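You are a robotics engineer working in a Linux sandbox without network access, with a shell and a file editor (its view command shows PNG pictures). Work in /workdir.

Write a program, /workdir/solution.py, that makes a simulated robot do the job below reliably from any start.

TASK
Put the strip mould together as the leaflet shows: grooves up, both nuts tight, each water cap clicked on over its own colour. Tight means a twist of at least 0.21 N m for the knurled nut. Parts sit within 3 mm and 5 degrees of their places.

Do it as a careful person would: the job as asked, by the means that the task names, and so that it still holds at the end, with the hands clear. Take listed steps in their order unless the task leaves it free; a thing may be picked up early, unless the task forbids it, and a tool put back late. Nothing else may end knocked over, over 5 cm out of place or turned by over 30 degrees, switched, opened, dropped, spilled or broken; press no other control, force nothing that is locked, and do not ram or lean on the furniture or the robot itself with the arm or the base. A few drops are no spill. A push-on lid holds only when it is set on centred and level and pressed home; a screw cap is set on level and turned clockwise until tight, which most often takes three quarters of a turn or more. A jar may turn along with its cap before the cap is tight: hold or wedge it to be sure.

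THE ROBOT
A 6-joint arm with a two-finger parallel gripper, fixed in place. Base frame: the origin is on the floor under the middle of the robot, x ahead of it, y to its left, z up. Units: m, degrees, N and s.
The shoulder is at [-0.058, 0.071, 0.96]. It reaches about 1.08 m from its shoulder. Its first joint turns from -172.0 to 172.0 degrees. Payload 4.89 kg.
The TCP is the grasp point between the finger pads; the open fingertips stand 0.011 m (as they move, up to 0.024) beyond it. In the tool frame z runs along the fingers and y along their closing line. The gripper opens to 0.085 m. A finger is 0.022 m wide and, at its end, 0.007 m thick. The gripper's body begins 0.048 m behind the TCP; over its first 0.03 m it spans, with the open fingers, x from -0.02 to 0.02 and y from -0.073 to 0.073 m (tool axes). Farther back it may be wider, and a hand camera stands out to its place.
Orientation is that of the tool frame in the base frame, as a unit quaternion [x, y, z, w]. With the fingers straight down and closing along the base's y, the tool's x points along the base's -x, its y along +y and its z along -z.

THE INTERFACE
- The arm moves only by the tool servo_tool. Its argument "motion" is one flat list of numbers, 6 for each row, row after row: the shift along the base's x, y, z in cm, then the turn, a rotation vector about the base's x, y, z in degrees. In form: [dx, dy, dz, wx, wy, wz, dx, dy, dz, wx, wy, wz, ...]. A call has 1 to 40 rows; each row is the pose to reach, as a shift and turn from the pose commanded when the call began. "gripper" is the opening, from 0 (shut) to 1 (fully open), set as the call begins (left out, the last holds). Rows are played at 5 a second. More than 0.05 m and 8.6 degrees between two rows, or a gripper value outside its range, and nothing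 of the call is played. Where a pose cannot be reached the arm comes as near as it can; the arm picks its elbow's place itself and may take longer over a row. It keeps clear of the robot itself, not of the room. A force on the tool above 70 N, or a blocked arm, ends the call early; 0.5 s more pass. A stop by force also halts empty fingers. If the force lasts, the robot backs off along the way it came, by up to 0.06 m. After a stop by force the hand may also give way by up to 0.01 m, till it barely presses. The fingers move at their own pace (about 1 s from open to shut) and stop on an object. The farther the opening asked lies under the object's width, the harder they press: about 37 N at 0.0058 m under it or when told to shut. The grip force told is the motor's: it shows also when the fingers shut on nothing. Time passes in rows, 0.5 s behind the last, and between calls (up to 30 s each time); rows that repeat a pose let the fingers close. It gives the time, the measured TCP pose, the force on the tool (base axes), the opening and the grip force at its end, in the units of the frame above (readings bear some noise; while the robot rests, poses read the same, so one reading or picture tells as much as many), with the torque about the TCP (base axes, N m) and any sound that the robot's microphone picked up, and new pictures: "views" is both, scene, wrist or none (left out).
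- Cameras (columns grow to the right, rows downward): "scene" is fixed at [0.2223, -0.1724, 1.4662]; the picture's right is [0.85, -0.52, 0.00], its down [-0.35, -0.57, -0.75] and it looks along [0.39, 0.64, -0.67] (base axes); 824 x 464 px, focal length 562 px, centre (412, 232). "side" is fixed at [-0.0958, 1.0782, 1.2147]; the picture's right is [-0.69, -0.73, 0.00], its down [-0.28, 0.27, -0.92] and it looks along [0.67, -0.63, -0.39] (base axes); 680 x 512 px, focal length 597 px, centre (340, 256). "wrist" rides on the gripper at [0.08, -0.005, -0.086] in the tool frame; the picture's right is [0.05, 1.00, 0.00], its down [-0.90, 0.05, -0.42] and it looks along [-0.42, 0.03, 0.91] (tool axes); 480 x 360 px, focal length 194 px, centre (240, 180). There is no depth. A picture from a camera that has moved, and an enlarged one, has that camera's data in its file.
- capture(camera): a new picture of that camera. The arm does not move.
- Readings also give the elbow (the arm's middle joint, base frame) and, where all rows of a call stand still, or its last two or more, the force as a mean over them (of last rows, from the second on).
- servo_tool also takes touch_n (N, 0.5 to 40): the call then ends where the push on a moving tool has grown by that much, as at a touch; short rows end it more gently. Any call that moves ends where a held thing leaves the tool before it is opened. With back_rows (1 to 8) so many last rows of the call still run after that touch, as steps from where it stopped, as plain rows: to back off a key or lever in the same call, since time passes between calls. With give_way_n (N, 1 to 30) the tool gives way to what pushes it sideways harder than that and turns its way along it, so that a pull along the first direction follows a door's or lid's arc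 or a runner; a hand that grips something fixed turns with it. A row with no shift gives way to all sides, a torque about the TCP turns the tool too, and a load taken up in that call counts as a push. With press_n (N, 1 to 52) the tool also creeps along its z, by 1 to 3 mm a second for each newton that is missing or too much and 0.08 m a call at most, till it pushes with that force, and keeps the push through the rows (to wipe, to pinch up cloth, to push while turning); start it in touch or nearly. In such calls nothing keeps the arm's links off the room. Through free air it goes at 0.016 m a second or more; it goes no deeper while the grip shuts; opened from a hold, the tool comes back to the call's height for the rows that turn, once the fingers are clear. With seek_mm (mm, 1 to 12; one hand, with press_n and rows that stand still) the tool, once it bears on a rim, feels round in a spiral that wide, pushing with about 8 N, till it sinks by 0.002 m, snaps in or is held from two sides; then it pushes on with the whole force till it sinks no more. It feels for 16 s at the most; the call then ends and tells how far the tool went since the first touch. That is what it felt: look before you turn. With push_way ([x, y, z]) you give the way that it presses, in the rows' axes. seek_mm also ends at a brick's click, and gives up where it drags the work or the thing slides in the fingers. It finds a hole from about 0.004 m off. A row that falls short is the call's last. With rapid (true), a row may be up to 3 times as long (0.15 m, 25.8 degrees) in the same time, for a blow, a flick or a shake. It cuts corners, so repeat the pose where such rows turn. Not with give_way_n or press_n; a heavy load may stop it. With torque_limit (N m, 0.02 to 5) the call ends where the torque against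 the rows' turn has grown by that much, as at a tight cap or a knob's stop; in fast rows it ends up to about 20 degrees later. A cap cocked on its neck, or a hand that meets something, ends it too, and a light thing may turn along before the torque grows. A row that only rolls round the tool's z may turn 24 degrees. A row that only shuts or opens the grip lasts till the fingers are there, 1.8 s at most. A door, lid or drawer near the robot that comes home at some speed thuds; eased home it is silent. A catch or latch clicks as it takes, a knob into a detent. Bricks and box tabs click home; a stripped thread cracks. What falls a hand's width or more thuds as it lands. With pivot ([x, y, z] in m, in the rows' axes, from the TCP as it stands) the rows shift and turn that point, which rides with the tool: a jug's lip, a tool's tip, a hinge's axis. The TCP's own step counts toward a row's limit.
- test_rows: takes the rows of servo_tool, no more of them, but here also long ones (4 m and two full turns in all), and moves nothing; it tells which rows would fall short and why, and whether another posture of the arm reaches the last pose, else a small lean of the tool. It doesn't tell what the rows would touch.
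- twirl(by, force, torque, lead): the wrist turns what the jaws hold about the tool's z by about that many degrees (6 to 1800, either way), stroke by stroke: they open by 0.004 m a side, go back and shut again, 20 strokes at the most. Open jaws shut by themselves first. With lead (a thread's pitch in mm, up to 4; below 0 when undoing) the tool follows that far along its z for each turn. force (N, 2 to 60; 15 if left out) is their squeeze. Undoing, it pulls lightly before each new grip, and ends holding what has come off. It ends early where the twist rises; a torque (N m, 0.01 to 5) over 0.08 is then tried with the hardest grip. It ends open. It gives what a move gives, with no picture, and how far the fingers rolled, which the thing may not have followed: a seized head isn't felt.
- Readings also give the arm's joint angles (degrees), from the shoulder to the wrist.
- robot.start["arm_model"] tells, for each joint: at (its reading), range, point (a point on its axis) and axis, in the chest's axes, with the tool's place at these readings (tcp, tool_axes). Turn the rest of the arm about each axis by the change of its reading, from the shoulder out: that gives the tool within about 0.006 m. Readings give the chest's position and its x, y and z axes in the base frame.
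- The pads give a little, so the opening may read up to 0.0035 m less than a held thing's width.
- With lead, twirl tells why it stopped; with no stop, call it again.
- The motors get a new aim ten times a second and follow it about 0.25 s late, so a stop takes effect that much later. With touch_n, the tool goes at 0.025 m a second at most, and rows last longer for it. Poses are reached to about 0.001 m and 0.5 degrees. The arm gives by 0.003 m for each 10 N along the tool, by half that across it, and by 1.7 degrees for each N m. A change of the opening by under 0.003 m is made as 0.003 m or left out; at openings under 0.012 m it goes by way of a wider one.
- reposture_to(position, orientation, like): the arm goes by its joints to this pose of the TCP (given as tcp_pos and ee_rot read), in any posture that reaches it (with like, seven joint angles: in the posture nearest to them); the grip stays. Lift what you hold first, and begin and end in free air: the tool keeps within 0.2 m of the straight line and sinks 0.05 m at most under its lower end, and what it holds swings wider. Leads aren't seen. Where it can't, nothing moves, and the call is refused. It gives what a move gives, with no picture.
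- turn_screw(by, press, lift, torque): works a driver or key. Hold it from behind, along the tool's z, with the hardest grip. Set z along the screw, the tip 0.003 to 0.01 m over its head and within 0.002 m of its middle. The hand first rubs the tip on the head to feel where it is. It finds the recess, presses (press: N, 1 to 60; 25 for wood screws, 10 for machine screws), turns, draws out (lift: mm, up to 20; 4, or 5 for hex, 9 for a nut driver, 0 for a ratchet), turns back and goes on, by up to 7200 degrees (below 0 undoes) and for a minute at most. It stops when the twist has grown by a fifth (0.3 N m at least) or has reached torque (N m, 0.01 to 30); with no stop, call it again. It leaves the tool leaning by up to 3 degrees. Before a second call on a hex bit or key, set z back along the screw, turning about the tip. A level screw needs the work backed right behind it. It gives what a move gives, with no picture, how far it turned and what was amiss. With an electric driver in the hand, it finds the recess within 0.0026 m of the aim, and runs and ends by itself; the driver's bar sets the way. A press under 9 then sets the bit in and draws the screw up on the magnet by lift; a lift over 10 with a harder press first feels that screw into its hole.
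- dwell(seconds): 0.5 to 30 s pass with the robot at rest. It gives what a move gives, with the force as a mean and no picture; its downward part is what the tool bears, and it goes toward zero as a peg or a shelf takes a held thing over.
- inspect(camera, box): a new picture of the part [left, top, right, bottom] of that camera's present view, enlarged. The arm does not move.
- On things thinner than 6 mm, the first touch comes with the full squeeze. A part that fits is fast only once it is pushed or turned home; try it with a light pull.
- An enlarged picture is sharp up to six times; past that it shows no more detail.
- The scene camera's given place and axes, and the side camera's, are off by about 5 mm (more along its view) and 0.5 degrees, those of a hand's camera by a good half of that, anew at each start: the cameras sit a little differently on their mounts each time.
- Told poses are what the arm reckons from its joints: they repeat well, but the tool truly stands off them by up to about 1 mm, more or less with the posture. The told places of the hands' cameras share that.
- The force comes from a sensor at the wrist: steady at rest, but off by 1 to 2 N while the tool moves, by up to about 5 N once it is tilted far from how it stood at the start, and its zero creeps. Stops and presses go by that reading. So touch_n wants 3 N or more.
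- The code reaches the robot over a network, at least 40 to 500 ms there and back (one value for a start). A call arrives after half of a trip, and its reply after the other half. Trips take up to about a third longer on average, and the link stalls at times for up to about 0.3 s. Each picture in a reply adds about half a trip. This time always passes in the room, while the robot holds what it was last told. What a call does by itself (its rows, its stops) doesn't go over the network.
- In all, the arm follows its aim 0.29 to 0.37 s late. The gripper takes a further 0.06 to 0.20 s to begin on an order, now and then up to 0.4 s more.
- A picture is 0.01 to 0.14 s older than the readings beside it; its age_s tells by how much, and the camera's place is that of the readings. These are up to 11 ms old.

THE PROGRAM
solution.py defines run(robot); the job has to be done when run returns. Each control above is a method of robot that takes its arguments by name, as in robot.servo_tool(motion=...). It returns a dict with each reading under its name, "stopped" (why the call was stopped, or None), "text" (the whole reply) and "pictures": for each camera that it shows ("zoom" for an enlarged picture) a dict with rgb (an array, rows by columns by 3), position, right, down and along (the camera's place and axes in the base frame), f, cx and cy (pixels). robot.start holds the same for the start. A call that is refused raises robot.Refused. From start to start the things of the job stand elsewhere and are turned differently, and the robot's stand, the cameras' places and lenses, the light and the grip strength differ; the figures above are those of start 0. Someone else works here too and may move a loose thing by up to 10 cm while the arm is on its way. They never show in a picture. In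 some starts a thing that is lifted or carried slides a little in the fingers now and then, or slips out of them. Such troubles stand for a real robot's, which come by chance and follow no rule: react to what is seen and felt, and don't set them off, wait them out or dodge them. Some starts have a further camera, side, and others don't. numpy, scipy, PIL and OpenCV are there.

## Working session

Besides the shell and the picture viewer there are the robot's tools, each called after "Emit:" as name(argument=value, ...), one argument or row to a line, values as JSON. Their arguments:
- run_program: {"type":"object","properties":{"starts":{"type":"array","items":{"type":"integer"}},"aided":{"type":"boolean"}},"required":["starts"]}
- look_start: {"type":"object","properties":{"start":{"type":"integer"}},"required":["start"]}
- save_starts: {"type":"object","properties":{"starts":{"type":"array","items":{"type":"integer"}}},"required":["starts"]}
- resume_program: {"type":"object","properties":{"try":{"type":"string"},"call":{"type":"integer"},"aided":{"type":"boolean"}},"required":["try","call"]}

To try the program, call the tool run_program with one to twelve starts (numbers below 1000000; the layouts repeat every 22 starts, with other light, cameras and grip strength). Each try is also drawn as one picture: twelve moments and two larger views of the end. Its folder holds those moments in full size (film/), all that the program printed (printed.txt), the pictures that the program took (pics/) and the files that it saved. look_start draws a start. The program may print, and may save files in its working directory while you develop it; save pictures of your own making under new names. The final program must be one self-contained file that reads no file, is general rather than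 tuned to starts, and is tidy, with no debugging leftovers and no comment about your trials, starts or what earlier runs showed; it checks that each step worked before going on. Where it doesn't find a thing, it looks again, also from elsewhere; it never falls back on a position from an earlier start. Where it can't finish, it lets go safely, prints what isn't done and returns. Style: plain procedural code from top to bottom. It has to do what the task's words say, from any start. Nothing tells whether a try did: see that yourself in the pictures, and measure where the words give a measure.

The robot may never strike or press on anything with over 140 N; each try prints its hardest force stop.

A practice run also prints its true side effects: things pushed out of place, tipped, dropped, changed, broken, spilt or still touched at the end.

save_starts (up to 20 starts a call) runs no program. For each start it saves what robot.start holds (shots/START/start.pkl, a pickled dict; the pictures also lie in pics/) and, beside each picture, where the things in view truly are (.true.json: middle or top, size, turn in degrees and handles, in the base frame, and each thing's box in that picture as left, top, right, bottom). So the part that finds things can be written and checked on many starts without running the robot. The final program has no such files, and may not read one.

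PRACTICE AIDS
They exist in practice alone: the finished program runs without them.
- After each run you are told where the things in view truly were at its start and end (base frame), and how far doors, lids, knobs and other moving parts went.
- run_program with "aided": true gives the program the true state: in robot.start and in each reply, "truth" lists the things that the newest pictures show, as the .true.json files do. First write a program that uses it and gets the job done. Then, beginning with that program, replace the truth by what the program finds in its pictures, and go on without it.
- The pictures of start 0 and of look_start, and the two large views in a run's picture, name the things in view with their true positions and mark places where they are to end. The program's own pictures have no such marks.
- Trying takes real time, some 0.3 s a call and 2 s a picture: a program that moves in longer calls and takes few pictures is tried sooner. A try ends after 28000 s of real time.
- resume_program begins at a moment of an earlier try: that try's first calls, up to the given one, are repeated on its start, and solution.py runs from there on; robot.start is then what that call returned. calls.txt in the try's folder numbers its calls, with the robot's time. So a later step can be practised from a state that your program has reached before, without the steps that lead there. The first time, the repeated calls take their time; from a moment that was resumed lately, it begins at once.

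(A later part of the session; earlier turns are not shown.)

Emit:
run_program(
  starts=[30,43,36,59,56,23,26,32,52],
)

```text
start 30: the program ran to its end; ended at 802 s after 571 calls; force stops 0; side effects: none; picture: runs/020_start30/film.png
truly, at the start (base frame, m): mould base middle [0.625, 0.464, 0.778], turned -88.0 degrees; guide pillar middle [0.646, 0.269, 0.782], turned -86.0 degrees; cavity insert middle [0.536, 0.705, 0.76], turned -14.0 degrees; end stop middle [0.414, 0.583, 0.76], turned -30.0 degrees; guide bush middle [0.48, 0.293, 0.759], turned -15.0 degrees; guide pillar middle [0.691, 0.272, 0.782], turned -86.0 degrees; cavity insert middle [0.502, 0.854, 0.76], turned -19.0 degrees; end stop middle [0.781, 0.76, 0.76], turned 60.0 degrees; guide bush middle [0.503, 0.144, 0.759], turned 43.0 degrees; runner block middle [0.442, 0.422, 0.76], turned -82.0 degrees; top plate middle [0.504, 0.498, 0.755], turned -82.0 degrees; sprue bush middle [0.768, 0.227, 0.76], turned -136.0 degrees; locating ring middle [0.63, 0.105, 0.754], turned -55.0 degrees; knurled nut middle [0.743, 0.157, 0.757], turned 68.0 degrees; knurled nut middle [0.507, 0.203, 0.757], turned -74.0 degrees; blue water cap middle [0.716, 0.459, 0.759], turned 155.0 degrees
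truly, at the end (base frame, m): mould base middle [0.625, 0.464, 0.778], turned -88.0 degrees; guide pillar middle [0.646, 0.269, 0.782], turned -86.0 degrees; cavity insert middle [0.659, 0.465, 0.768], turned 92.0 degrees; end stop middle [0.637, 0.574, 0.768], turned 92.0 degrees; guide bush middle [0.48, 0.293, 0.759], turned -15.0 degrees; guide pillar middle [0.691, 0.272, 0.782], turned -86.0 degrees; cavity insert middle [0.62, 0.463, 0.768], turned 92.0 degrees; end stop middle [0.78, 0.761, 0.76], turned 61.0 degrees; guide bush middle [0.503, 0.144, 0.759], turned 43.0 degrees; runner block middle [0.64, 0.464, 0.768], turned -88.0 degrees; top plate middle [0.504, 0.498, 0.755], turned -82.0 degrees; sprue bush middle [0.768, 0.227, 0.76], turned -136.0 degrees; locating ring middle [0.63, 0.105, 0.754], turned -55.0 degrees; knurled nut middle [0.743, 0.157, 0.757], turned 68.0 degrees; knurled nut middle [0.507, 0.203, 0.757], turned -74.0 degrees; blue water cap middle [0.716, 0.459, 0.759], turned 155.0 degrees
Setback: the end stop did not come along
Setback: the end stop did not come along
Setback: the end stop did not come along
Setback: the end stop did not come along
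Setback: the end stop did not come along
Not done: end stop, guide pillar, guide pillar, top plate, guide bush, guide bush, sprue bush, locating ring, knurled nut, knurled nut, blue cap, red cap, blue cap, red cap

start 43: the program ran to its end; ended at 1232 s after 576 calls; force stops 0; side effects: none; picture: runs/020_start43/film.png
truly, at the start (base frame, m): mould base middle [0.784, 0.241, 0.768], turned -88.0 degrees; guide pillar middle [0.766, 0.03, 0.771], turned -112.0 degrees; cavity insert middle [0.702, 0.443, 0.751], turned -11.0 degrees; end stop middle [0.615, 0.599, 0.751], turned -102.0 degrees; guide bush middle [0.572, 0.222, 0.75], turned 8.0 degrees; guide pillar middle [0.806, 0.013, 0.771], turned -112.0 degrees; cavity insert middle [0.894, 0.53, 0.751], turned 14.0 degrees; end stop middle [0.839, 0.616, 0.751], turned -129.0 degrees; guide bush middle [0.865, -0.123, 0.75], turned 53.0 degrees; runner block middle [0.74, 0.565, 0.751], turned 70.0 degrees; top plate middle [0.658, 0.215, 0.746], turned -99.0 degrees; sprue bush middle [0.977, -0.101, 0.751], turned -34.0 degrees; locating ring middle [0.623, -0.028, 0.745], turned 89.0 degrees; knurled nut middle [0.902, -0.072, 0.747], turned 142.0 degrees; knurled nut middle [0.602, 0.035, 0.747], turned -56.0 degrees; blue water cap middle [0.565, 0.162, 0.749], turned 62.0 degrees
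truly, at the end (base frame, m): mould base middle [0.784, 0.241, 0.768], turned -88.0 degrees; guide pillar middle [0.794, 0.366, 0.775], turned -88.0 degrees; cavity insert middle [0.817, 0.242, 0.758], turned 92.0 degrees; end stop middle [0.795, 0.346, 0.758], turned -88.0 degrees; guide bush middle [0.803, 0.117, 0.779], turned -7.0 degrees; guide pillar middle [0.803, 0.117, 0.775], turned -103.0 degrees; cavity insert middle [0.78, 0.241, 0.758], turned 92.0 degrees; end stop middle [0.802, 0.138, 0.758], turned 92.0 degrees; guide bush middle [0.794, 0.366, 0.779], turned 83.0 degrees; runner block middle [0.799, 0.241, 0.758], turned 92.0 degrees; top plate middle [0.799, 0.242, 0.775], turned -88.0 degrees; sprue bush middle [0.798, 0.242, 0.78], turned -19.0 degrees; locating ring middle [0.798, 0.242, 0.785], turned 105.0 degrees; knurled nut middle [0.801, 0.182, 0.788], turned -144.0 degrees; knurled nut middle [0.797, 0.301, 0.788], turned -39.0 degrees; blue water cap middle [0.741, 0.345, 0.766], turned 77.0 degrees
The mould is put together.

start 36: the program ran to its end; ended at 1250 s after 575 calls; force stops 0; side effects: none; picture: runs/020_start36/film.png
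truly, at the start (base frame, m): mould base middle [0.807, 0.356, 0.775], turned -105.0 degrees; guide pillar middle [0.762, 0.145, 0.779], turned 33.0 degrees; cavity insert middle [0.808, 0.695, 0.757], turned -174.0 degrees; end stop middle [0.931, 0.584, 0.757], turned 77.0 degrees; guide bush middle [0.552, 0.055, 0.756], turned -92.0 degrees; guide pillar middle [0.806, 0.143, 0.779], turned -124.0 degrees; cavity insert middle [0.75, 0.567, 0.757], turned 1.0 degrees; end stop middle [0.593, 0.173, 0.757], turned 124.0 degrees; guide bush middle [0.828, 0.082, 0.756], turned -58.0 degrees; runner block middle [0.844, 0.624, 0.757], turned 170.0 degrees; top plate middle [0.659, 0.39, 0.752], turned -100.0 degrees; sprue bush middle [0.763, 0.056, 0.757], turned -107.0 degrees; locating ring middle [0.655, 0.06, 0.751], turned -91.0 degrees; knurled nut middle [0.988, 0.028, 0.754], turned -62.0 degrees; knurled nut middle [0.678, 0.652, 0.754], turned -131.0 degrees; blue water cap middle [0.675, -0.019, 0.756], turned 149.0 degrees
truly, at the end (base frame, m): mould base middle [0.807, 0.356, 0.775], turned -105.0 degrees; guide pillar middle [0.789, 0.229, 0.783], turned 36.0 degrees; cavity insert middle [0.804, 0.357, 0.765], turned -105.0 degrees; end stop middle [0.794, 0.249, 0.765], turned 75.0 degrees; guide bush middle [0.789, 0.229, 0.787], turned -77.0 degrees; guide pillar middle [0.855, 0.477, 0.783], turned -92.0 degrees; cavity insert middle [0.84, 0.348, 0.765], turned 75.0 degrees; end stop middle [0.85, 0.457, 0.765], turned -105.0 degrees; guide bush middle [0.854, 0.477, 0.787], turned -43.0 degrees; runner block middle [0.822, 0.352, 0.765], turned -105.0 degrees; top plate middle [0.822, 0.353, 0.782], turned -105.0 degrees; sprue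 bush middle [0.822, 0.353, 0.788], turned -92.0 degrees; locating ring middle [0.822, 0.352, 0.792], turned -76.0 degrees; knurled nut middle [0.806, 0.293, 0.795], turned 24.0 degrees; knurled nut middle [0.838, 0.412, 0.795], turned -142.0 degrees; blue water cap middle [0.754, 0.314, 0.773], turned 178.0 degrees
The mould is put together.

start 59: the program ran to its end; ended at 932 s after 540 calls; force stops 0; side effects: none; picture: runs/020_start59/film.png
truly, at the start (base frame, m): mould base middle [0.732, 0.312, 0.772], turned -90.0 degrees; guide pillar middle [0.71, 0.086, 0.776], turned -95.0 degrees; cavity insert middle [0.696, 0.509, 0.754], turned -6.0 degrees; end stop middle [0.912, 0.611, 0.754], turned -160.0 degrees; guide bush middle [0.613, 0.128, 0.753], turned 148.0 degrees; guide pillar middle [0.755, 0.082, 0.776], turned -95.0 degrees; cavity insert middle [0.773, 0.548, 0.754], turned 0.0 degrees; end stop middle [0.532, 0.467, 0.754], turned 40.0 degrees; guide bush middle [0.517, 0.184, 0.753], turned -128.0 degrees; runner block middle [0.531, 0.364, 0.754], turned 159.0 degrees; top plate middle [0.6, 0.314, 0.749], turned -95.0 degrees; sprue bush middle [0.843, 0.012, 0.754], turned -53.0 degrees; locating ring middle [0.526, 0.124, 0.748], turned 79.0 degrees; knurled nut middle [0.658, -0.013, 0.751], turned 97.0 degrees; knurled nut middle [0.523, -0.052, 0.751], turned 121.0 degrees; blue water cap middle [0.553, 0.406, 0.752], turned -62.0 degrees
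truly, at the end (base frame, m): mould base middle [0.732, 0.312, 0.772], turned -89.0 degrees; guide pillar middle [0.748, 0.181, 0.78], turned -89.0 degrees; cavity insert middle [0.728, 0.312, 0.762], turned 91.0 degrees; end stop middle [0.748, 0.202, 0.762], turned -90.0 degrees; guide bush middle [0.746, 0.443, 0.784], turned 163.0 degrees; guide pillar middle [0.746, 0.443, 0.78], turned -60.0 degrees; cavity insert middle [0.767, 0.312, 0.762], turned 90.0 degrees; end stop middle [0.746, 0.422, 0.762], turned 90.0 degrees; guide bush middle [0.748, 0.181, 0.784], turned -128.0 degrees; runner block middle [0.747, 0.312, 0.762], turned -90.0 degrees; top plate middle [0.747, 0.312, 0.779], turned -89.0 degrees; sprue bush middle [0.747, 0.312, 0.785], turned 36.0 degrees; locating ring middle [0.747, 0.312, 0.79], turned 94.0 degrees; knurled nut middle [0.747, 0.375, 0.793], turned 101.0 degrees; knurled nut middle [0.748, 0.25, 0.793], turned 136.0 degrees; blue water cap middle [0.69, 0.422, 0.771], turned -77.0 degrees
The mould is put together.

start 56: the program ran to its end; ended at 1327 s after 572 calls; force stops 0; side effects: none; picture: runs/020_start56/film.png
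truly, at the start (base frame, m): mould base middle [0.676, 0.466, 0.759], turned -74.0 degrees; guide pillar middle [0.704, 0.259, 0.763], turned 33.0 degrees; cavity insert middle [0.605, 0.657, 0.742], turned 5.0 degrees; end stop middle [0.478, 0.848, 0.742], turned -10.0 degrees; guide bush middle [0.852, 0.206, 0.741], turned 49.0 degrees; guide pillar middle [0.748, 0.258, 0.763], turned 38.0 degrees; cavity insert middle [0.678, 0.753, 0.742], turned 13.0 degrees; end stop middle [0.527, 0.869, 0.742], turned 26.0 degrees; guide bush middle [0.72, 0.196, 0.741], turned 6.0 degrees; runner block middle [0.913, 0.148, 0.742], turned 117.0 degrees; top plate middle [0.546, 0.408, 0.737], turned -80.0 degrees; sprue bush middle [0.786, 0.158, 0.742], turned -147.0 degrees; locating ring middle [0.555, 0.213, 0.736], turned -11.0 degrees; knurled nut middle [0.514, 0.177, 0.739], turned -87.0 degrees; knurled nut middle [0.546, 0.111, 0.739], turned 45.0 degrees; blue water cap middle [0.512, 0.804, 0.74], turned -60.0 degrees
truly, at the end (base frame, m): mould base middle [0.676, 0.466, 0.759], turned -74.0 degrees; guide pillar middle [0.655, 0.591, 0.767], turned 50.0 degrees; cavity insert middle [0.708, 0.475, 0.75], turned 106.0 degrees; end stop middle [0.661, 0.572, 0.75], turned 106.0 degrees; guide bush middle [0.724, 0.348, 0.771], turned 140.0 degrees; guide pillar middle [0.724, 0.348, 0.767], turned 41.0 degrees; cavity insert middle [0.672, 0.465, 0.75], turned 106.0 degrees; end stop middle [0.718, 0.368, 0.75], turned 105.0 degrees; guide bush middle [0.655, 0.591, 0.771], turned 36.0 degrees; runner block middle [0.69, 0.47, 0.75], turned 106.0 degrees; top plate middle [0.689, 0.47, 0.766], turned -74.0 degrees; sprue bush middle [0.689, 0.47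, 0.772], turned -117.0 degrees; locating ring middle [0.689, 0.47, 0.777], turned 3.0 degrees; knurled nut middle [0.706, 0.412, 0.78], turned -111.0 degrees; knurled nut middle [0.673, 0.528, 0.78], turned 13.0 degrees; blue water cap middle [0.652, 0.404, 0.758], turned -75.0 degrees
The mould is put together.

start 23: the program ran to its end; ended at 943 s after 533 calls; force stops 0; side effects: none; picture: runs/020_start23/film.png
truly, at the start (base frame, m): mould base middle [0.785, -0.094, 0.775], turned -138.0 degrees; guide pillar middle [0.638, -0.271, 0.779], turned 31.0 degrees; cavity insert middle [0.907, 0.059, 0.759], turned 139.0 degrees; end stop middle [0.448, -0.303, 0.759], turned -66.0 degrees; guide bush middle [0.681, -0.383, 0.758], turned 134.0 degrees; guide pillar middle [0.658, -0.307, 0.779], turned -86.0 degrees; cavity insert middle [0.692, 0.055, 0.759], turned -135.0 degrees; end stop middle [0.634, -0.391, 0.759], turned -60.0 degrees; guide bush middle [0.666, -0.491, 0.758], turned 1.0 degrees; runner block middle [0.584, -0.437, 0.759], turned -51.0 degrees; top plate middle [0.693, -0.042, 0.755], turned -135.0 degrees; sprue bush middle [0.426, -0.234, 0.759], turned -58.0 degrees; locating ring middle [1.113, 0.008, 0.753], turned 110.0 degrees; knurled nut middle [0.912, 0.28, 0.756], turned 75.0 degrees; knurled nut middle [0.482, -0.198, 0.756], turned 96.0 degrees; blue water cap middle [0.546, -0.153, 0.758], turned -144.0 degrees
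truly, at the end (base frame, m): mould base middle [0.786, -0.094, 0.775], turned -138.0 degrees; guide pillar middle [0.884, -0.023, 0.783], turned 45.0 degrees; cavity insert middle [0.807, -0.117, 0.767], turned -138.0 degrees; end stop middle [0.87, -0.037, 0.767], turned 42.0 degrees; guide bush middle [0.706, -0.185, 0.787], turned 134.0 degrees; guide pillar middle [0.706, -0.185, 0.783], turned -87.0 degrees; cavity insert middle [0.783, -0.091, 0.767], turned -138.0 degrees; end stop middle [0.72, -0.172, 0.767], turned 42.0 degrees; guide bush middle [0.884, -0.023, 0.787], turned 30.0 degrees; runner block middle [0.795, -0.104, 0.767], turned 42.0 degrees; top plate middle [0.795, -0.104, 0.782], turned -138.0 degrees; sprue bush middle [0.795, -0.104, 0.788], turned -28.0 degrees; locating ring middle [0.795, -0.104, 0.792], turned 95.0 degrees; knurled nut middle [0.838, -0.065, 0.795], turned -126.0 degrees; knurled nut middle [0.752, -0.143, 0.795], turned -42.0 degrees; blue water cap middle [0.836, 0.003, 0.774], turned -144.0 degrees
The mould is put together.

start 26: the program ran to its end; ended at 701 s after 697 calls; force stops 0; side effects: none; picture: runs/020_start26/film.png
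truly, at the start (base frame, m): mould base middle [0.764, 0.403, 0.772], turned -94.0 degrees; guide pillar middle [0.732, 0.152, 0.776], turned -100.0 degrees; cavity insert middle [0.715, 0.595, 0.754], turned 16.0 degrees; end stop middle [0.536, 0.424, 0.754], turned 162.0 degrees; guide bush middle [0.883, 0.027, 0.753], turned 162.0 degrees; guide pillar middle [0.765, 0.12, 0.776], turned -170.0 degrees; cavity insert middle [0.67, 0.728, 0.754], turned -113.0 degrees; end stop middle [0.949, 0.119, 0.754], turned -28.0 degrees; guide bush middle [0.586, 0.735, 0.753], turned -96.0 degrees; runner block middle [0.668, 0.068, 0.754], turned -120.0 degrees; top plate middle [0.645, 0.387, 0.749], turned 84.0 degrees; sprue bush middle [0.612, 0.079, 0.754], turned 75.0 degrees; locating ring middle [0.553, 0.311, 0.747], turned 76.0 degrees; knurled nut middle [0.872, 0.153, 0.751], turned -166.0 degrees; knurled nut middle [0.56, 0.592, 0.751], turned 114.0 degrees; blue water cap middle [0.526, 0.153, 0.752], turned 166.0 degrees
truly, at the end (base frame, m): mould base middle [0.764, 0.403, 0.772], turned -94.0 degrees; guide pillar middle [0.789, 0.534, 0.78], turned -75.0 degrees; cavity insert middle [0.798, 0.4, 0.762], turned 86.0 degrees; end stop middle [0.771, 0.291, 0.762], turned -95.0 degrees; guide bush middle [0.894, 0.042, 0.755], turned 146.0 degrees; guide pillar middle [0.769, 0.269, 0.78], turned -160.0 degrees; cavity insert middle [0.76, 0.403, 0.762], turned -94.0 degrees; guide bush middle [0.789, 0.535, 0.785], turned -114.0 degrees; runner block middle [0.779, 0.402, 0.762], turned -94.0 degrees; top plate middle [0.779, 0.402, 0.78], turned 86.0 degrees; sprue bush middle [0.612, 0.079, 0.754], turned 75.0 degrees; locating ring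 middle [0.553, 0.311, 0.747], turned 76.0 degrees; knurled nut middle [0.872, 0.153, 0.751], turned -166.0 degrees; knurled nut middle [0.56, 0.592, 0.751], turned 114.0 degrees; blue water cap middle [0.526, 0.153, 0.752], turned 166.0 degrees; red water cap middle [0.581, 0.156, 0.752], turned -111.0 degrees
Setback: the arm was stopped on its way
Setback: the guide bush cannot be gripped
Setback: the guide bush cannot be gripped
Setback: the guide bush cannot be gripped
Setback: the guide bush cannot be gripped
Setback: the guide bush cannot be gripped
Not done: guide bush, sprue bush, locating ring, knurled nut, knurled nut, blue cap, red cap, blue cap, red cap

start 32: the program ran to its end; ended at 1135 s after 534 calls; force stops 0; side effects: none; picture: runs/020_start32/film.png
truly, at the start (base frame, m): mould base middle [0.619, 0.419, 0.771], turned -82.0 degrees; guide pillar middle [0.641, 0.196, 0.775], turned 35.0 degrees; cavity insert middle [0.528, 0.608, 0.753], turned -2.0 degrees; end stop middle [0.487, 0.139, 0.753], turned -103.0 degrees; guide bush middle [0.398, 0.548, 0.752], turned -140.0 degrees; guide pillar middle [0.687, 0.204, 0.775], turned 45.0 degrees; cavity insert middle [0.561, 0.654, 0.753], turned 7.0 degrees; end stop middle [0.554, 0.058, 0.753], turned 90.0 degrees; guide bush middle [0.487, 0.218, 0.752], turned -64.0 degrees; runner block middle [0.788, 0.102, 0.753], turned 106.0 degrees; top plate middle [0.478, 0.427, 0.748], turned -94.0 degrees; sprue bush middle [0.403, 0.447, 0.753], turned 133.0 degrees; locating ring middle [0.638, 0.072, 0.746], turned -18.0 degrees; knurled nut middle [0.489, 0.059, 0.75], turned -167.0 degrees; knurled nut middle [0.421, 0.19, 0.75], turned -66.0 degrees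; blue water cap middle [0.43, 0.242, 0.751], turned -6.0 degrees
truly, at the end (base frame, m): mould base middle [0.619, 0.419, 0.771], turned -82.0 degrees; guide pillar middle [0.652, 0.287, 0.78], turned 34.0 degrees; cavity insert middle [0.615, 0.418, 0.761], turned 98.0 degrees; end stop middle [0.62, 0.534, 0.761], turned -82.0 degrees; guide bush middle [0.652, 0.287, 0.784], turned 173.0 degrees; guide pillar middle [0.617, 0.555, 0.78], turned 74.0 degrees; cavity insert middle [0.654, 0.424, 0.761], turned 98.0 degrees; end stop middle [0.649, 0.309, 0.761], turned -83.0 degrees; guide bush middle [0.617, 0.555, 0.784], turned -37.0 degrees; runner block middle [0.634, 0.421, 0.761], turned 98.0 degrees; top plate middle [0.635, 0.421, 0.779], turned -83.0 degrees; sprue bush middle [0.635, 0.421, 0.785], turned 118.0 degrees; locating ring middle [0.634, 0.421, 0.79], turned 8.0 degrees; knurled nut middle [0.643, 0.357, 0.793], turned 114.0 degrees; knurled nut middle [0.626, 0.485, 0.793], turned -161.0 degrees; blue water cap middle [0.584, 0.357, 0.77], turned -5.0 degrees
The mould is put together.

start 52: the program ran to its end; ended at 820 s after 575 calls; force stops 0; side effects: none; picture: runs/020_start52/film.png
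truly, at the start (base frame, m): mould base middle [0.625, 0.464, 0.778], turned -88.0 degrees; guide pillar middle [0.646, 0.268, 0.782], turned -86.0 degrees; cavity insert middle [0.536, 0.704, 0.76], turned -14.0 degrees; end stop middle [0.414, 0.583, 0.76], turned -30.0 degrees; guide bush middle [0.481, 0.293, 0.759], turned -15.0 degrees; guide pillar middle [0.691, 0.272, 0.782], turned -86.0 degrees; cavity insert middle [0.502, 0.854, 0.76], turned -19.0 degrees; end stop middle [0.781, 0.76, 0.76], turned 60.0 degrees; guide bush middle [0.503, 0.144, 0.759], turned 43.0 degrees; runner block middle [0.443, 0.422, 0.76], turned -82.0 degrees; top plate middle [0.504, 0.497, 0.755], turned -82.0 degrees; sprue bush middle [0.768, 0.227, 0.76], turned -136.0 degrees; locating ring middle [0.63, 0.105, 0.754], turned -55.0 degrees; knurled nut middle [0.743, 0.156, 0.757], turned 68.0 degrees; knurled nut middle [0.507, 0.202, 0.757], turned -74.0 degrees; blue water cap middle [0.716, 0.458, 0.759], turned 155.0 degrees
truly, at the end (base frame, m): mould base middle [0.625, 0.464, 0.778], turned -88.0 degrees; guide pillar middle [0.646, 0.268, 0.782], turned -86.0 degrees; cavity insert middle [0.659, 0.464, 0.768], turned 92.0 degrees; end stop middle [0.636, 0.574, 0.768], turned 92.0 degrees; guide bush middle [0.481, 0.293, 0.759], turned -15.0 degrees; guide pillar middle [0.691, 0.272, 0.782], turned -86.0 degrees; cavity insert middle [0.62, 0.463, 0.768], turned 92.0 degrees; end stop middle [0.78, 0.761, 0.76], turned 61.0 degrees; guide bush middle [0.503, 0.144, 0.759], turned 43.0 degrees; runner block middle [0.64, 0.464, 0.768], turned -88.0 degrees; top plate middle [0.504, 0.497, 0.755], turned -82.0 degrees; sprue bush middle [0.768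, 0.227, 0.76], turned -136.0 degrees; locating ring middle [0.63, 0.105, 0.754], turned -55.0 degrees; knurled nut middle [0.743, 0.156, 0.757], turned 68.0 degrees; knurled nut middle [0.507, 0.202, 0.757], turned -74.0 degrees; blue water cap middle [0.716, 0.458, 0.759], turned 155.0 degrees
Setback: the end stop did not come along
Setback: the end stop did not come along
Setback: the end stop did not come along
Setback: the end stop did not come along
Setback: the end stop did not come along
Not done: end stop, guide pillar, guide pillar, top plate, guide bush, guide bush, sprue bush, locating ring, knurled nut, knurled nut, blue cap, red cap, blue cap, red cap
```

```bash
cd /workdir && grep -A14 "bring DRAG" runs/020_start30/dev.log | head -16 | sed 's/  */ /g' | cut -c1-250; echo; grep -B3 -A3 "TROUBLE the arm" runs/020_start26/dev.log | sed 's/  */ /g' | cut -c1-250; grep "STOCK" runs/020_start26/dev.log; for k in 43 36 59 56 23 32; do echo == $k; grep -h -E "rolled|LOWERED knurled" runs/020_start$k/dev.log | sed 's/  */ /g; s/err \[[^]]*\]//; s/F \[[^]]*\]//; s/T \[[^]]*\]//; s/n=1 {}//; s/the twist at the wrist//; s/LOWERED.*\]//' | cut -c1-130 | tr '\n' '|' | sed 's/mv t=//g; s/fingers rolled://g; s/ g 0//g; s/strokes://g'; echo; done
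```

```text
 bring DRAG 40.0 [-25.92 -42.76 0. ]
 travel height 110.0 stops 1 2
 mv t=352 n=35 {'gripper': 0.0} p [-280.7 123.5 80.1] err [-0.11 0.05 0.1 0.12 0.12 -0.17] F [-0.5 -0.5 0.3] T [ 0.05 -0.05 -0.12] w 0.0 g 31
 view 40 (360, 480) f 742 real 436
 there end stop 0.726 [ 0.57 0.6 0. 0. 0. -0.19]
 mv t=354 n=2 {} p [-287.1 141.7 52.9] err [ 0.21 -0.18 -0.11 -0.03 0.09 0.03] F [-0.8 -0.4 -0.2] T [ 0.08 -0.06 -0.13] w 0.0 g 30
 mv t=357 n=7 {'touch_n': 4} p [-287.1 141.8 43.2] err [ 0.21 -0.08 4.19 0.12 0.12 0.02] F [-0.9 -0.1 0.7] T [ 0.1 -0.08 -0.13] w 0.0 g 30 stopped in row 7: the force on the tool changed by as much as was asked; the commanded pose now lies on the row
 mv t=361 n=17 {} p [-313.3 99. 55.8] err [-0.07 -0.19 -0.4 0.12 0.12 0.02] F [-0.5 -0.1 -0.8] T [ 0.09 -0.03 -0.1 ] w 0.0 g 30
 mv t=363 n=4 {} p [-305.9 81.6 78.9] err [ 0.16 0.35 -0.26 0.12 0.11 0.02] F [-0.9 0.1 -0.7] T [ 0.08 -0.05 -0.13] w 0.0 g 31
 view 41 (360, 480) f 556 real 442
 there end stop 0.137 [5.22 3.87 0. 0. 0. 6.41]
TROUBLE the end stop did not come along
 mv t=366 n=5 {} p [-305.8 81.7 78.7] err [ 0.25 0.43 -0.45 0.11 0.11 0.02] F [-0.8 0.1 -0.6] T [ 0.07 -0.02 -0.1 ] w 0.0 g 30
 mv t=368 n=4 {} p [-298.4 63.2 101.7] err [ 0.43 -0.25 -0.4 0.1 0.1 0.02] F [-0.9 0. -0.1] T [ 0.04 -0.07 -0.13] w 0.0 g 30
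 travel height 200.0 stops 1 1
--

 mv t=349 n=2 {} p [366.4 131.1 43.9] err [ 0.13 -0.18 -0.69 -0.01 0.22 -0.11] F [ 0.1 0.4 -1.1] T [-0.07 -0.02 -0.02] w 23.6 g 34
 travel height 110.845 stops 1 1
 mv t=350 n=21 {} p [366.5 131.1 100.8] err [499.38 132.24 -10.06 0.04 0.26 -30.21] F [-0.1 0.6 -0.4] T [-0.11 -0.03 0. ] w 0.0 g 28 stopped in row 4: the held thing left the tool; the commanded pose is now the measured one
TROUBLE the arm was stopped on its way
 mv t=352 n=5 {} p [366.6 131.1 100.8] err [ 0.1 0.01 0. -0.11 -0. 0. ] F [-0.1 0.6 -0.5] T [-0.14 -0.04 0. ] w 0.0 g 28
 mv t=353 n=4 {} p [366.3 130.7 131.4] err [-0.39 -0.43 0.6 -0. 0. 0. ] F [ 0.3 0.1 -0.6] T [-0.03 0.03 0. ] w 0.0 g 27
 travel height 200.0 stops 1 1
   STOCK lacking {} []
   STOCK lacking {} [('guide bush', np.float64(0.0))]
   STOCK lacking {} [('guide bush', np.float64(0.0))]
   STOCK lacking {} [('guide bush', np.float64(0.0))]
   STOCK lacking {} [('guide bush', np.float64(0.0))]
   STOCK lacking {} [('guide bush', np.float64(0.0))]
== 43
  6.378| 725  p [-59.2 -0.7 69. ]    w 42.0  1060.0  7| 790  p [-59.1 -0.2 67.5]    w 42.0  900.0  6| 826  p [-59.2 -0.2 65.9]    w 42.0  202.0  4 stopped:  rose to the torque asked for|  6.65| 928  p [58.9 -0.5 71.5]    w 43.2  1050.0  7| 992  p [59.4 -0.9 67.5]    w 42.0  900.0  6| 1028  p [59.3 -0.1 68.1]    w 42.0  202.0  4 stopped:  rose to the torque asked for|
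== 36
  7.295| 720  p [-61.4 0.4 73.4]    w 44.3  1050.0  7| 787  p [-61.2 -0. 70.1]    w 44.3  900.0  6| 824  p [-60.8 0.2 67.6]    w 43.6  181.0  4 stopped:  rose to the torque asked for|  7.589| 952  p [61. 0.4 73.9]    w 43.9  1050.0  7| 1018  p [61.3 0. 70.5]    w 43.9  900.0  6| 1046  p [60.7 0.1 67.7]    w 43.6  131.0  3 stopped:  rose to the torque asked for|
== 59
  6.278| 533  p [-63. -0.1 73.2]    w 44.5  1050.0  7| 604  p [-62.6 -0.5 71.1]    w 44.5  743.0  7 stopped:  rose to the torque asked for|  6.267| 697  p [62.7 -0.2 73.7]    w 45.1  1040.0  7| 770  p [62.1 0.4 69.7]    w 45.6  768.0  7 stopped:  rose to the torque asked for|
== 56
  8.112| 754  p [-60.3 -0.6 71.5]    w 42.1  1050.0  7| 822  p [-60.5 -0.2 70.7]    w 42.5  900.0  6| 883  p [-60.4 -0.1 65.9]    w 42.1  611.0  6 stopped:  rose to the torque asked for|  8.755| 985  p [59.9 0.8 74.2]    w 43.9  1060.0  7| 1052  p [60.3 -0.1 70.8]    w 42.8  900.0  6| 1114  p [60.6 0. 66.5]    w 43.2  611.0  6 stopped:  rose to the torque asked for|
== 23
  6.367| 520  p [-57.5 0.1 69.9]    w 41.5  1050.0  7| 585  p [-57.4 0.2 66. ]    w 41.5  900.0  6| 610  p [-57.3 0.3 66.4]    w 42.0  26.0  2 stopped:  rose to the torque asked for|  6.27| 703  p [57.1 0.6 69.5]    w 41.3  1060.0  7| 778  p [57.5 0.3 66.1]    w 41.3  843.0  7 stopped:  rose to the torque asked for|
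== 32
  8.684| 560  p [-64.2 -0.2 74.9]    w 45.2  1040.0  7| 627  p [-63.9 -0. 71.9]    w 45.2  900.0  6| 694  p [-63.9 0.4 69.5]    w 45.2  717.0  6| 709  p [-63.7 0.2 71.7]    w 45.6  0.0  2 stopped:  rose to the torque asked for|  8.85| 806  p [65.1 -0.1 77.7]    w 45.6  1050.0  7| 874  p [64.8 0.1 73.9]    w 45.6  900.0  6| 942  p [65.1 0.2 69.7]    w 45.2  717.0  6| 956  p [65.5 0.1 71.6]    w 45.6  0.0  2 stopped:  rose to the torque asked for|
```

```bash
cd /workdir && ls && wc -l src/* && cat src/10_head.py src/20_shapes.py src/30_arm.py
```

```text
__pycache__
build.sh
cache
dev
pics
runs
shots
solution.py
src
src_bak_014b
start0
tools
   78 src/10_head.py
  134 src/20_shapes.py
  157 src/30_arm.py
  241 src/40_vision.py
  150 src/50_base.py
  268 src/60_survey.py
   71 src/70_ways.py
  263 src/80_grip.py
  260 src/90_job.py
 1622 total
"""Put the strip mould together.

Lengths are in mm, angles in degrees, forces in N. A pose is a 4 x 4 matrix in the
robot's base frame. Things are located by fitting their edges to the wrist camera's
pictures; every part is looked at before it is gripped, in the hand, and once it is in.
"""
from itertools import combinations, islice, permutations, product
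from types import SimpleNamespace

import cv2
import numpy as np
from numpy.linalg import inv, norm
from scipy import ndimage
from scipy.optimize import least_squares
from scipy.spatial import Delaunay, cKDTree
from scipy.spatial.transform import Rotation

S = SimpleNamespace()  # what is known of the robot and the bench


class Trouble(Exception):
    """A step did not work out."""


# ---------------------------------------------------------------- poses

def pose(x=0.0, y=0.0, z=0.0, yaw=0.0, pitch=0.0, roll=0.0):
    T = np.eye(4)
    T[:3, :3] = Rotation.from_euler("ZYX", [yaw, pitch, roll], degrees=True).as_matrix()
    T[:3, 3] = x, y, z
    return T


def twist(v):
    """The pose for a shift and a rotation vector."""
    T = np.eye(4)
    T[:3, :3] = Rotation.from_rotvec(v[3:6], degrees=True).as_matrix()
    T[:3, 3] = v[:3]
    return T


def change(A, B):
    """Shift and rotation vector, in the outer frame's axes, that lead from pose A to B."""
    turn = Rotation.from_matrix(B[:3, :3] @ A[:3, :3].T).as_rotvec(degrees=True)
    return np.r_[B[:3, 3] - A[:3, 3], turn]


def changed(A, v):
    T = twist(v)
    T[:3, :3] = T[:3, :3] @ A[:3, :3]
    T[:3, 3] += A[:3, 3]
    return T


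def raised(T, dz):
    return pose(z=dz) @ T


def apply(T, points):
    return np.asarray(points, float) @ T[:3, :3].T + T[:3, 3]


def unit(v):
    return v / (norm(v, axis=-1, keepdims=True) + 1e-12)


def heading(v):
    return np.degrees(np.arctan2(v[1], v[0]))


def angle_between(a, b):
    return np.degrees(np.arccos(np.clip(unit(np.array(a, float)) @ unit(np.array(b, float)), -1, 1)))


def wrapped(angle):
    return (angle + 180) % 360 - 180


# ---------------------------------------------------------------- the kit
# A shape is a list of stacks. A stack's levels are (z, radius) or (z, half x, half y).
# The sizes are nominal; the kit's scale is measured at the start.

def solid(*levels, at=(0, 0)):
    return np.array(at, float), np.array(levels, float), True


def hollow(*levels, at=(0, 0)):
    return np.array(at, float), np.array(levels, float), False


NIPPLES = [(x, -55.9) for x in (-110, -55, 55, 110)]
SHAPES = {
    "base": [solid((0, 152, 55), (8, 152, 55), at=(0, -15)),
             solid((8, 146, 36), (19, 146, 36)),
             hollow((8, 19.35, 7.4), (19, 19.35, 7.4))]
    + [hollow((8, 97.35, 8.4), (19, 97.35, 8.4), at=(0, y)) for y in (-19, 19)]
    + [hollow((8, 7.35, 22.4), (19, 7.35, 22.4), at=(x, 0)) for x in (-109, 109)]
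    + [hollow((8, 6.3), (19, 6.3), at=(x, 0)) for x in (-130, 130)]
    + [solid((20, 3.7), (56, 3.8), (57, 3), at=(x, 0)) for x in (-62, 62)]
    + [solid((8, 9.4), (18, 9.4), (18, 4.4), (27.6, 4.4), (30, 3), at=at) for at in NIPPLES],
    "runner block": [solid((0.7, 18, 7), (21.4, 18, 7), (22, 17.4, 6.4)), hollow((20, 2, 7), (22, 2, 7))],
    "cavity insert": [solid((0.5, 97, 8), (21.6, 97, 8), (22, 96.6, 7.6)),
                      hollow((19.6, 92.5, 3.7), (22, 92.5, 3.7))],
    "end stop": [solid((0, 21, 6), (1, 22, 7), (21, 22, 7), (22, 21, 6))],
    "guide pillar": [solid((0, 4.8), (1.4, 6), (55.6, 6), (57, 4.8))],
    "top plate": [solid((0.7, 146, 28), (11.2, 146, 28), (12, 145.2, 27.2))]
    + [hollow((0.7, r), (11.3, r), (12, r + 0.7), at=(x, 0))
       for x, r in ((-130, 9.45), (-62, 4.6), (0, 6.35), (62, 4.6), (130, 9.45))],
    "guide bush": [solid((0.8, 8.9), (11, 8.9), (11, 12), (19.6, 12)),
                   hollow((0.8, 6.3), (19.6, 6.3))],
    "sprue bush": [solid((1, 6), (11, 6), (11, 11), (20.3, 11), (22, 9.5)),
                   hollow((17.8, 1.5), (22, 4.2))],
    "locating ring": [solid((0, 20), (8.4, 20)), hollow((0, 11.35), (8.4, 11.35))],
    "knurled nut": [solid((0, 9), (5, 9), (5, 14.7), (14.5, 14.7)),
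                    hollow((0, 4.35), (14.5, 4.35))],
    "red cap": [solid((0, 8), (16.5, 8), (18, 6.5)), hollow((0, 4.8), (13, 4.8))],
    "rack": [solid((0, 65, 24), (18, 65, 24))]
    + [hollow((4, 7), (18, 7), at=(x, 0)) for x in (-45, 0, 45)],
}
SHAPES["blue cap"] = SHAPES["red cap"]


def outside(kind, points):
    """Roughly how far points (in the thing's frame) lie outside it; below zero inside."""
    points = points / S.scale
    gap = np.full(points.shape[:-1], np.inf)
    for at, levels, is_solid in SHAPES[kind]:
        x, y, z = points[..., 0] - at[0], points[..., 1] - at[1], points[..., 2]
        half = [np.interp(z, levels[:, 0], size) for size in levels.T[1:]]
        if len(half) == 1:
            d = np.hypot(x, y) - half[0]
        else:
            d = np.maximum(abs(x) - half[0], abs(y) - half[1])
        d = np.maximum(d, np.maximum(levels[0, 0] - z, z - levels[-1, 0]))
        gap = np.minimum(gap, d) if is_solid else np.maximum(gap, -d)
    return gap * S.scale


def edges(kind, step, eye=None):
    """Points and directions along a thing's edges, and along its outline seen from eye."""
    def count(length):  # the short edges of a long thing are sampled more densely
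        return int(max(length, np.sqrt(length * SHAPES[kind][0][1][0, 1] * 1.5)) / step)

    points, ways = [], []
    for at, levels, is_solid in SHAPES[kind]:
        lines, tall = [], np.flatnonzero(np.diff(levels[:, 0]) > 3)
        if levels.shape[1] == 2:
            for z, r in levels:
                a = np.linspace(0, 2 * np.pi, max(6, count(2 * np.pi * r)), endpoint=False)
                points.append(np.c_[at[0] + r * np.cos(a), at[1] + r * np.sin(a), 0 * a + z])
                ways.append(np.c_[-np.sin(a), np.cos(a), 0 * a])
            if is_solid and eye is not None:
                z, r = levels.T
                to_eye = eye[:2] / S.scale - at
                spread = np.arccos(np.minimum(1, r / (norm(to_eye) + 1e-9)))
                for a in np.radians(heading(to_eye)) + np.array([spread, -spread]):
                    q = np.c_[at[0] + r * np.cos(a), at[1] + r * np.sin(a), z]
                    lines += [(q[i], q[i + 1]) for i in tall]
        else:
            q = np.array([[[at[0] + i * a, at[1] + j * b, z]
                           for i, j in ((1, 1), (-1, 1), (-1, -1), (1, -1))] for z, a, b in levels])
            lines += [(ring[k], ring[k - 1]) for ring in q for k in range(4)]
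            lines += [(q[i, k], q[i + 1, k]) for i in tall for k in range(4)]
        for a, b in lines:
            n = count(norm(b - a))
            points.append(a + (b - a) * ((np.arange(n) + 0.5) / max(n, 1))[:, None])
            ways.append(np.tile(unit(b - a), (n, 1)))
    return np.vstack(points) * S.scale, np.vstack(ways)


def corners(kind):
    """The corners of the box round a thing, in its own frame."""
    points = edges(kind, 2)[0]
    return np.array(list(product(*zip(points.min(0), points.max(0)))))


def middle(kind):
    return corners(kind).mean(0)


def extent(kind):
    return np.ptp(corners(kind), axis=0)


def is_long(kind):
    return extent(kind).max() > 100


def is_round(kind, T=np.eye(4)):
    """Whether the thing, lying so, looks the same from all sides."""
    return SHAPES[kind][0][1].shape[1] == 2 and abs(T[2, 2]) > 0.99


def resting(kind, T):
    """The thing turned as in T, standing on the plane z = 0 with its middle over the origin."""
    turn = pose(*-T[:3, 3]) @ T
    foot = 0 if T[2, 2] > 0.99 else apply(turn, edges(kind, 2)[0])[:, 2].min()
    return pose(*-apply(turn, middle(kind))[:2], -foot) @ turn


def scenery(without=None):
    return [(thing.kind, thing.pose) for thing in S.things if thing is not without]


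def add_thing(kind, T):
    S.things.append(SimpleNamespace(kind=kind, pose=T, fitted=kind == "base"))


def things(kind):
    return [thing for thing in S.things if thing.kind == kind]


# ---------------------------------------------------------------- the arm

def read_arm(start):
    """Link lengths of the arm, from its model."""
    model = start["arm_model"]
    point = (np.array(model["point"]) + start["chest position"]) * 1000
    axis = np.array(model["axis"])
    tcp = (np.array(model["tcp"]) + start["chest position"]) * 1000
    S.shoulder = np.r_[point[0, :2], point[1, 2]]
    S.upper_arm = norm(np.cross(point[3] - point[1], axis[1]))
    S.forearm = norm(np.cross(point[4] - point[3], axis[1]))
    S.wrist_side = (point[5] - point[0]) @ axis[1]
    S.wrist_ahead = abs((point[6] - point[5]) @ axis[5])
    S.tool_length = abs((tcp - point[5]) @ axis[6])


def wrist(position, way):
    """For a tool at position pointing along way: the wrist's centre, its side and forward axes."""
    centre = position - S.tool_length * way
    out = (centre - S.shoulder)[:2]
    turn = np.arctan2(out[1], out[0]) - np.arcsin(min(1, S.wrist_side / norm(out)))
    side = np.array([-np.sin(turn), np.cos(turn), 0])
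    return centre, side, unit(np.cross(way, side))


def roll_of(T):
    """The last joint's angle; zero with the camera on the robot's side."""
    ahead = wrist(T[:3, 3], T[:3, 2])[2]
    return np.degrees(np.arctan2(ahead @ T[:3, 1], -ahead @ T[:3, 0]))


def tool_pose(position, way, roll):
    T = np.eye(4)
    back = -wrist(position, way)[2]
    T[:3] = np.c_[back, np.cross(way, back), way, position]
    return T @ pose(yaw=roll)


def hand_down(position, yaw, lean=0.0):
    """Fingers down, the camera behind them as seen along yaw, the tips leaning ahead."""
    return pose(*position, yaw=yaw, pitch=180 - lean)


def forearm_end(T):
    centre, side, ahead = wrist(T[:3, 3], T[:3, 2])
    return centre - S.wrist_ahead * ahead - S.wrist_side * side


def slack(T):
    """How much of the arm's length is to spare at this pose; below zero it is out of reach."""
    if abs(roll_of(T)) > 172:
        return -100.0
    span = norm(forearm_end(T) - S.shoulder)
    return min(S.upper_arm + S.forearm - 3 - span, span - 170)


def tip_length(width):
    """How far the fingertips stand beyond the TCP; the fingers swing on 57.5 mm links."""
    return np.sqrt(57.5 ** 2 - (width / 2 - 5.5) ** 2) - 33.3


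def hand_balls(width):
    """The gripper and its camera as balls (x, y, z, radius) in the tool frame."""
    y, tip = width / 2, tip_length(width)
    finger = [(x, y + 3.7, tip - back, 3.7)
              for x in (-7.6, -2.5, 2.5, 7.6) for back in np.linspace(3.7, 36, 8)]
    finger += [(x, y + 7, tip - back, 6) for x in (-3, 3) for back in (24, 33)]
    finger += [(x, side, z, 11) for x in (-8, 8) for side, z in (
        (y + 12, tip - 48), (y + 21, tip - 55), (y / 2 + 38, tip - 72), (y / 4 + 46, -70),
        (y / 4 + 46, -88), (y / 2 + 12, -48), (y / 4 + 14, -64), (34, -88))]
    finger = np.array(finger)
    body = [(x, y, -60, 12) for x in (-8, 8) for y in (-12, 0, 12)]
    body += [(0, 0, -98, 38), (0, 0, -135, 42), (0, 0, -170, 42), (0, 0, -205, 42),
             (-42, 0, -118, 27), (*apply(S.mount, [0, 0, -17]), 25), (52, 0, -120, 14)]
    return np.vstack([finger, finger * [1, -1, 1, 1], body])


def robot_balls(T, width):
    """The hand, wrist and forearm as balls in the base frame."""
    hand = hand_balls(width)
    centre, side, ahead = wrist(T[:3, 3], T[:3, 2])
    end = forearm_end(T)
    span = min(norm(end - S.shoulder), S.upper_arm + S.forearm)
    along = (span ** 2 + S.upper_arm ** 2 - S.forearm ** 2) / (2 * span)
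    out = unit(end - S.shoulder)
    elbow = (S.shoulder + along * out
             + np.sqrt(max(0, S.upper_arm ** 2 - along ** 2)) * np.cross(out, side))
    chain = [centre, centre - (S.wrist_ahead + 15) * ahead, end - 20 * side, elbow]
    links = np.vstack([np.linspace(a, b, 6) for a, b in zip(chain, chain[1:])])
    return np.vstack([np.c_[apply(T, hand[:, :3]), hand[:, 3]],
                      np.c_[links, np.full(len(links), 46)]])


def note(reply):
    """Take over the readings of a reply."""
    S.reply = reply
    S.hand = pose(*np.array(reply["tcp_pos"]) * 1000)
    S.hand[:3, :3] = Rotation.from_quat(reply["ee_rot"]).as_matrix()
    S.width = reply["width"] * 1000
    S.force = np.array(reply.get("mean force", reply["wrist_force"]))
    S.clicked |= any(row.startswith("heard") and ("snap" in row or "click" in row)
                     for row in reply["text"].splitlines())


def play(poses, width=None, **options):
    """Move through the poses, one a row. True if the arm got through them all.

    Rows count from the commanded pose, which the robot does not tell; S.aim keeps track of it.
    """
    if width is not None:
        options["gripper"] = float(np.clip(width / 85, 0, 1))
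    for first in range(0, len(poses), 40):
        batch = poses[first:first + 40]
        rows = np.array([change(S.aim, T) for T in batch])
        note(S.robot.servo_tool(motion=(rows / [10, 10, 10, 1, 1, 1]).ravel().tolist(), **options))
        dev_move(batch, options)  #dev
        if "on the row's line" in S.reply["text"] and "touch_n" in options:
            way = rows[-1, :3]
            S.aim = changed(S.aim, rows[-1] * (change(S.aim, S.hand)[:3] @ way) / (way @ way + 1e-9))
            return False
        if S.reply["stopped"] or "out of reach" in S.reply["text"]:
            S.aim, S.steady = S.hand.copy(), 0
            return False
        S.aim = batch[-1].copy()
        if norm(S.force) < 8 and "touch_n" not in options:
            off = change(S.aim, S.hand)
            S.steady = 1 if norm(off[:3]) > 3 or norm(off[3:]) > 2 else min(S.steady + 1, 20)
            S.aim = changed(S.aim, off / S.steady)
    return True


def line(A, B, step):
    """Poses from A to B in rows of at most step."""
    v = change(A, B)
    n = int(max(1, np.ceil(norm(v[:3]) / step), np.ceil(norm(v[3:]) / 7)))
    return [changed(A, v * (i + 1) / n) for i in range(n)]


def slide(goal, step=25, rest=0, **options):
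    """Go straight to goal and stay for so many rows."""
    return play(line(S.aim, goal, step) + [goal] * rest, **options)


def swing(A, B):
    """Rows from A to B that keep the last joint within its range."""
    rolls = roll_of(A), roll_of(B)
    n = max(1, int(norm(change(A, B)[:3]) / 40))
    while True:
        poses = [tool_pose((1 - t) * A[:3, 3] + t * B[:3, 3], unit((1 - t) * A[:3, 2] + t * B[:3, 2]),
                           (1 - t) * rolls[0] + t * rolls[1]) for t in np.arange(1, n + 1) / n]
        steps = np.array([change(a, b) for a, b in zip([A] + poses, poses)])
        excess = max(norm(steps[:, :3], axis=1).max() / 40, norm(steps[:, 3:], axis=1).max() / 8)
        if excess <= 1:
            return poses
        n = int(n * excess) + 1
```

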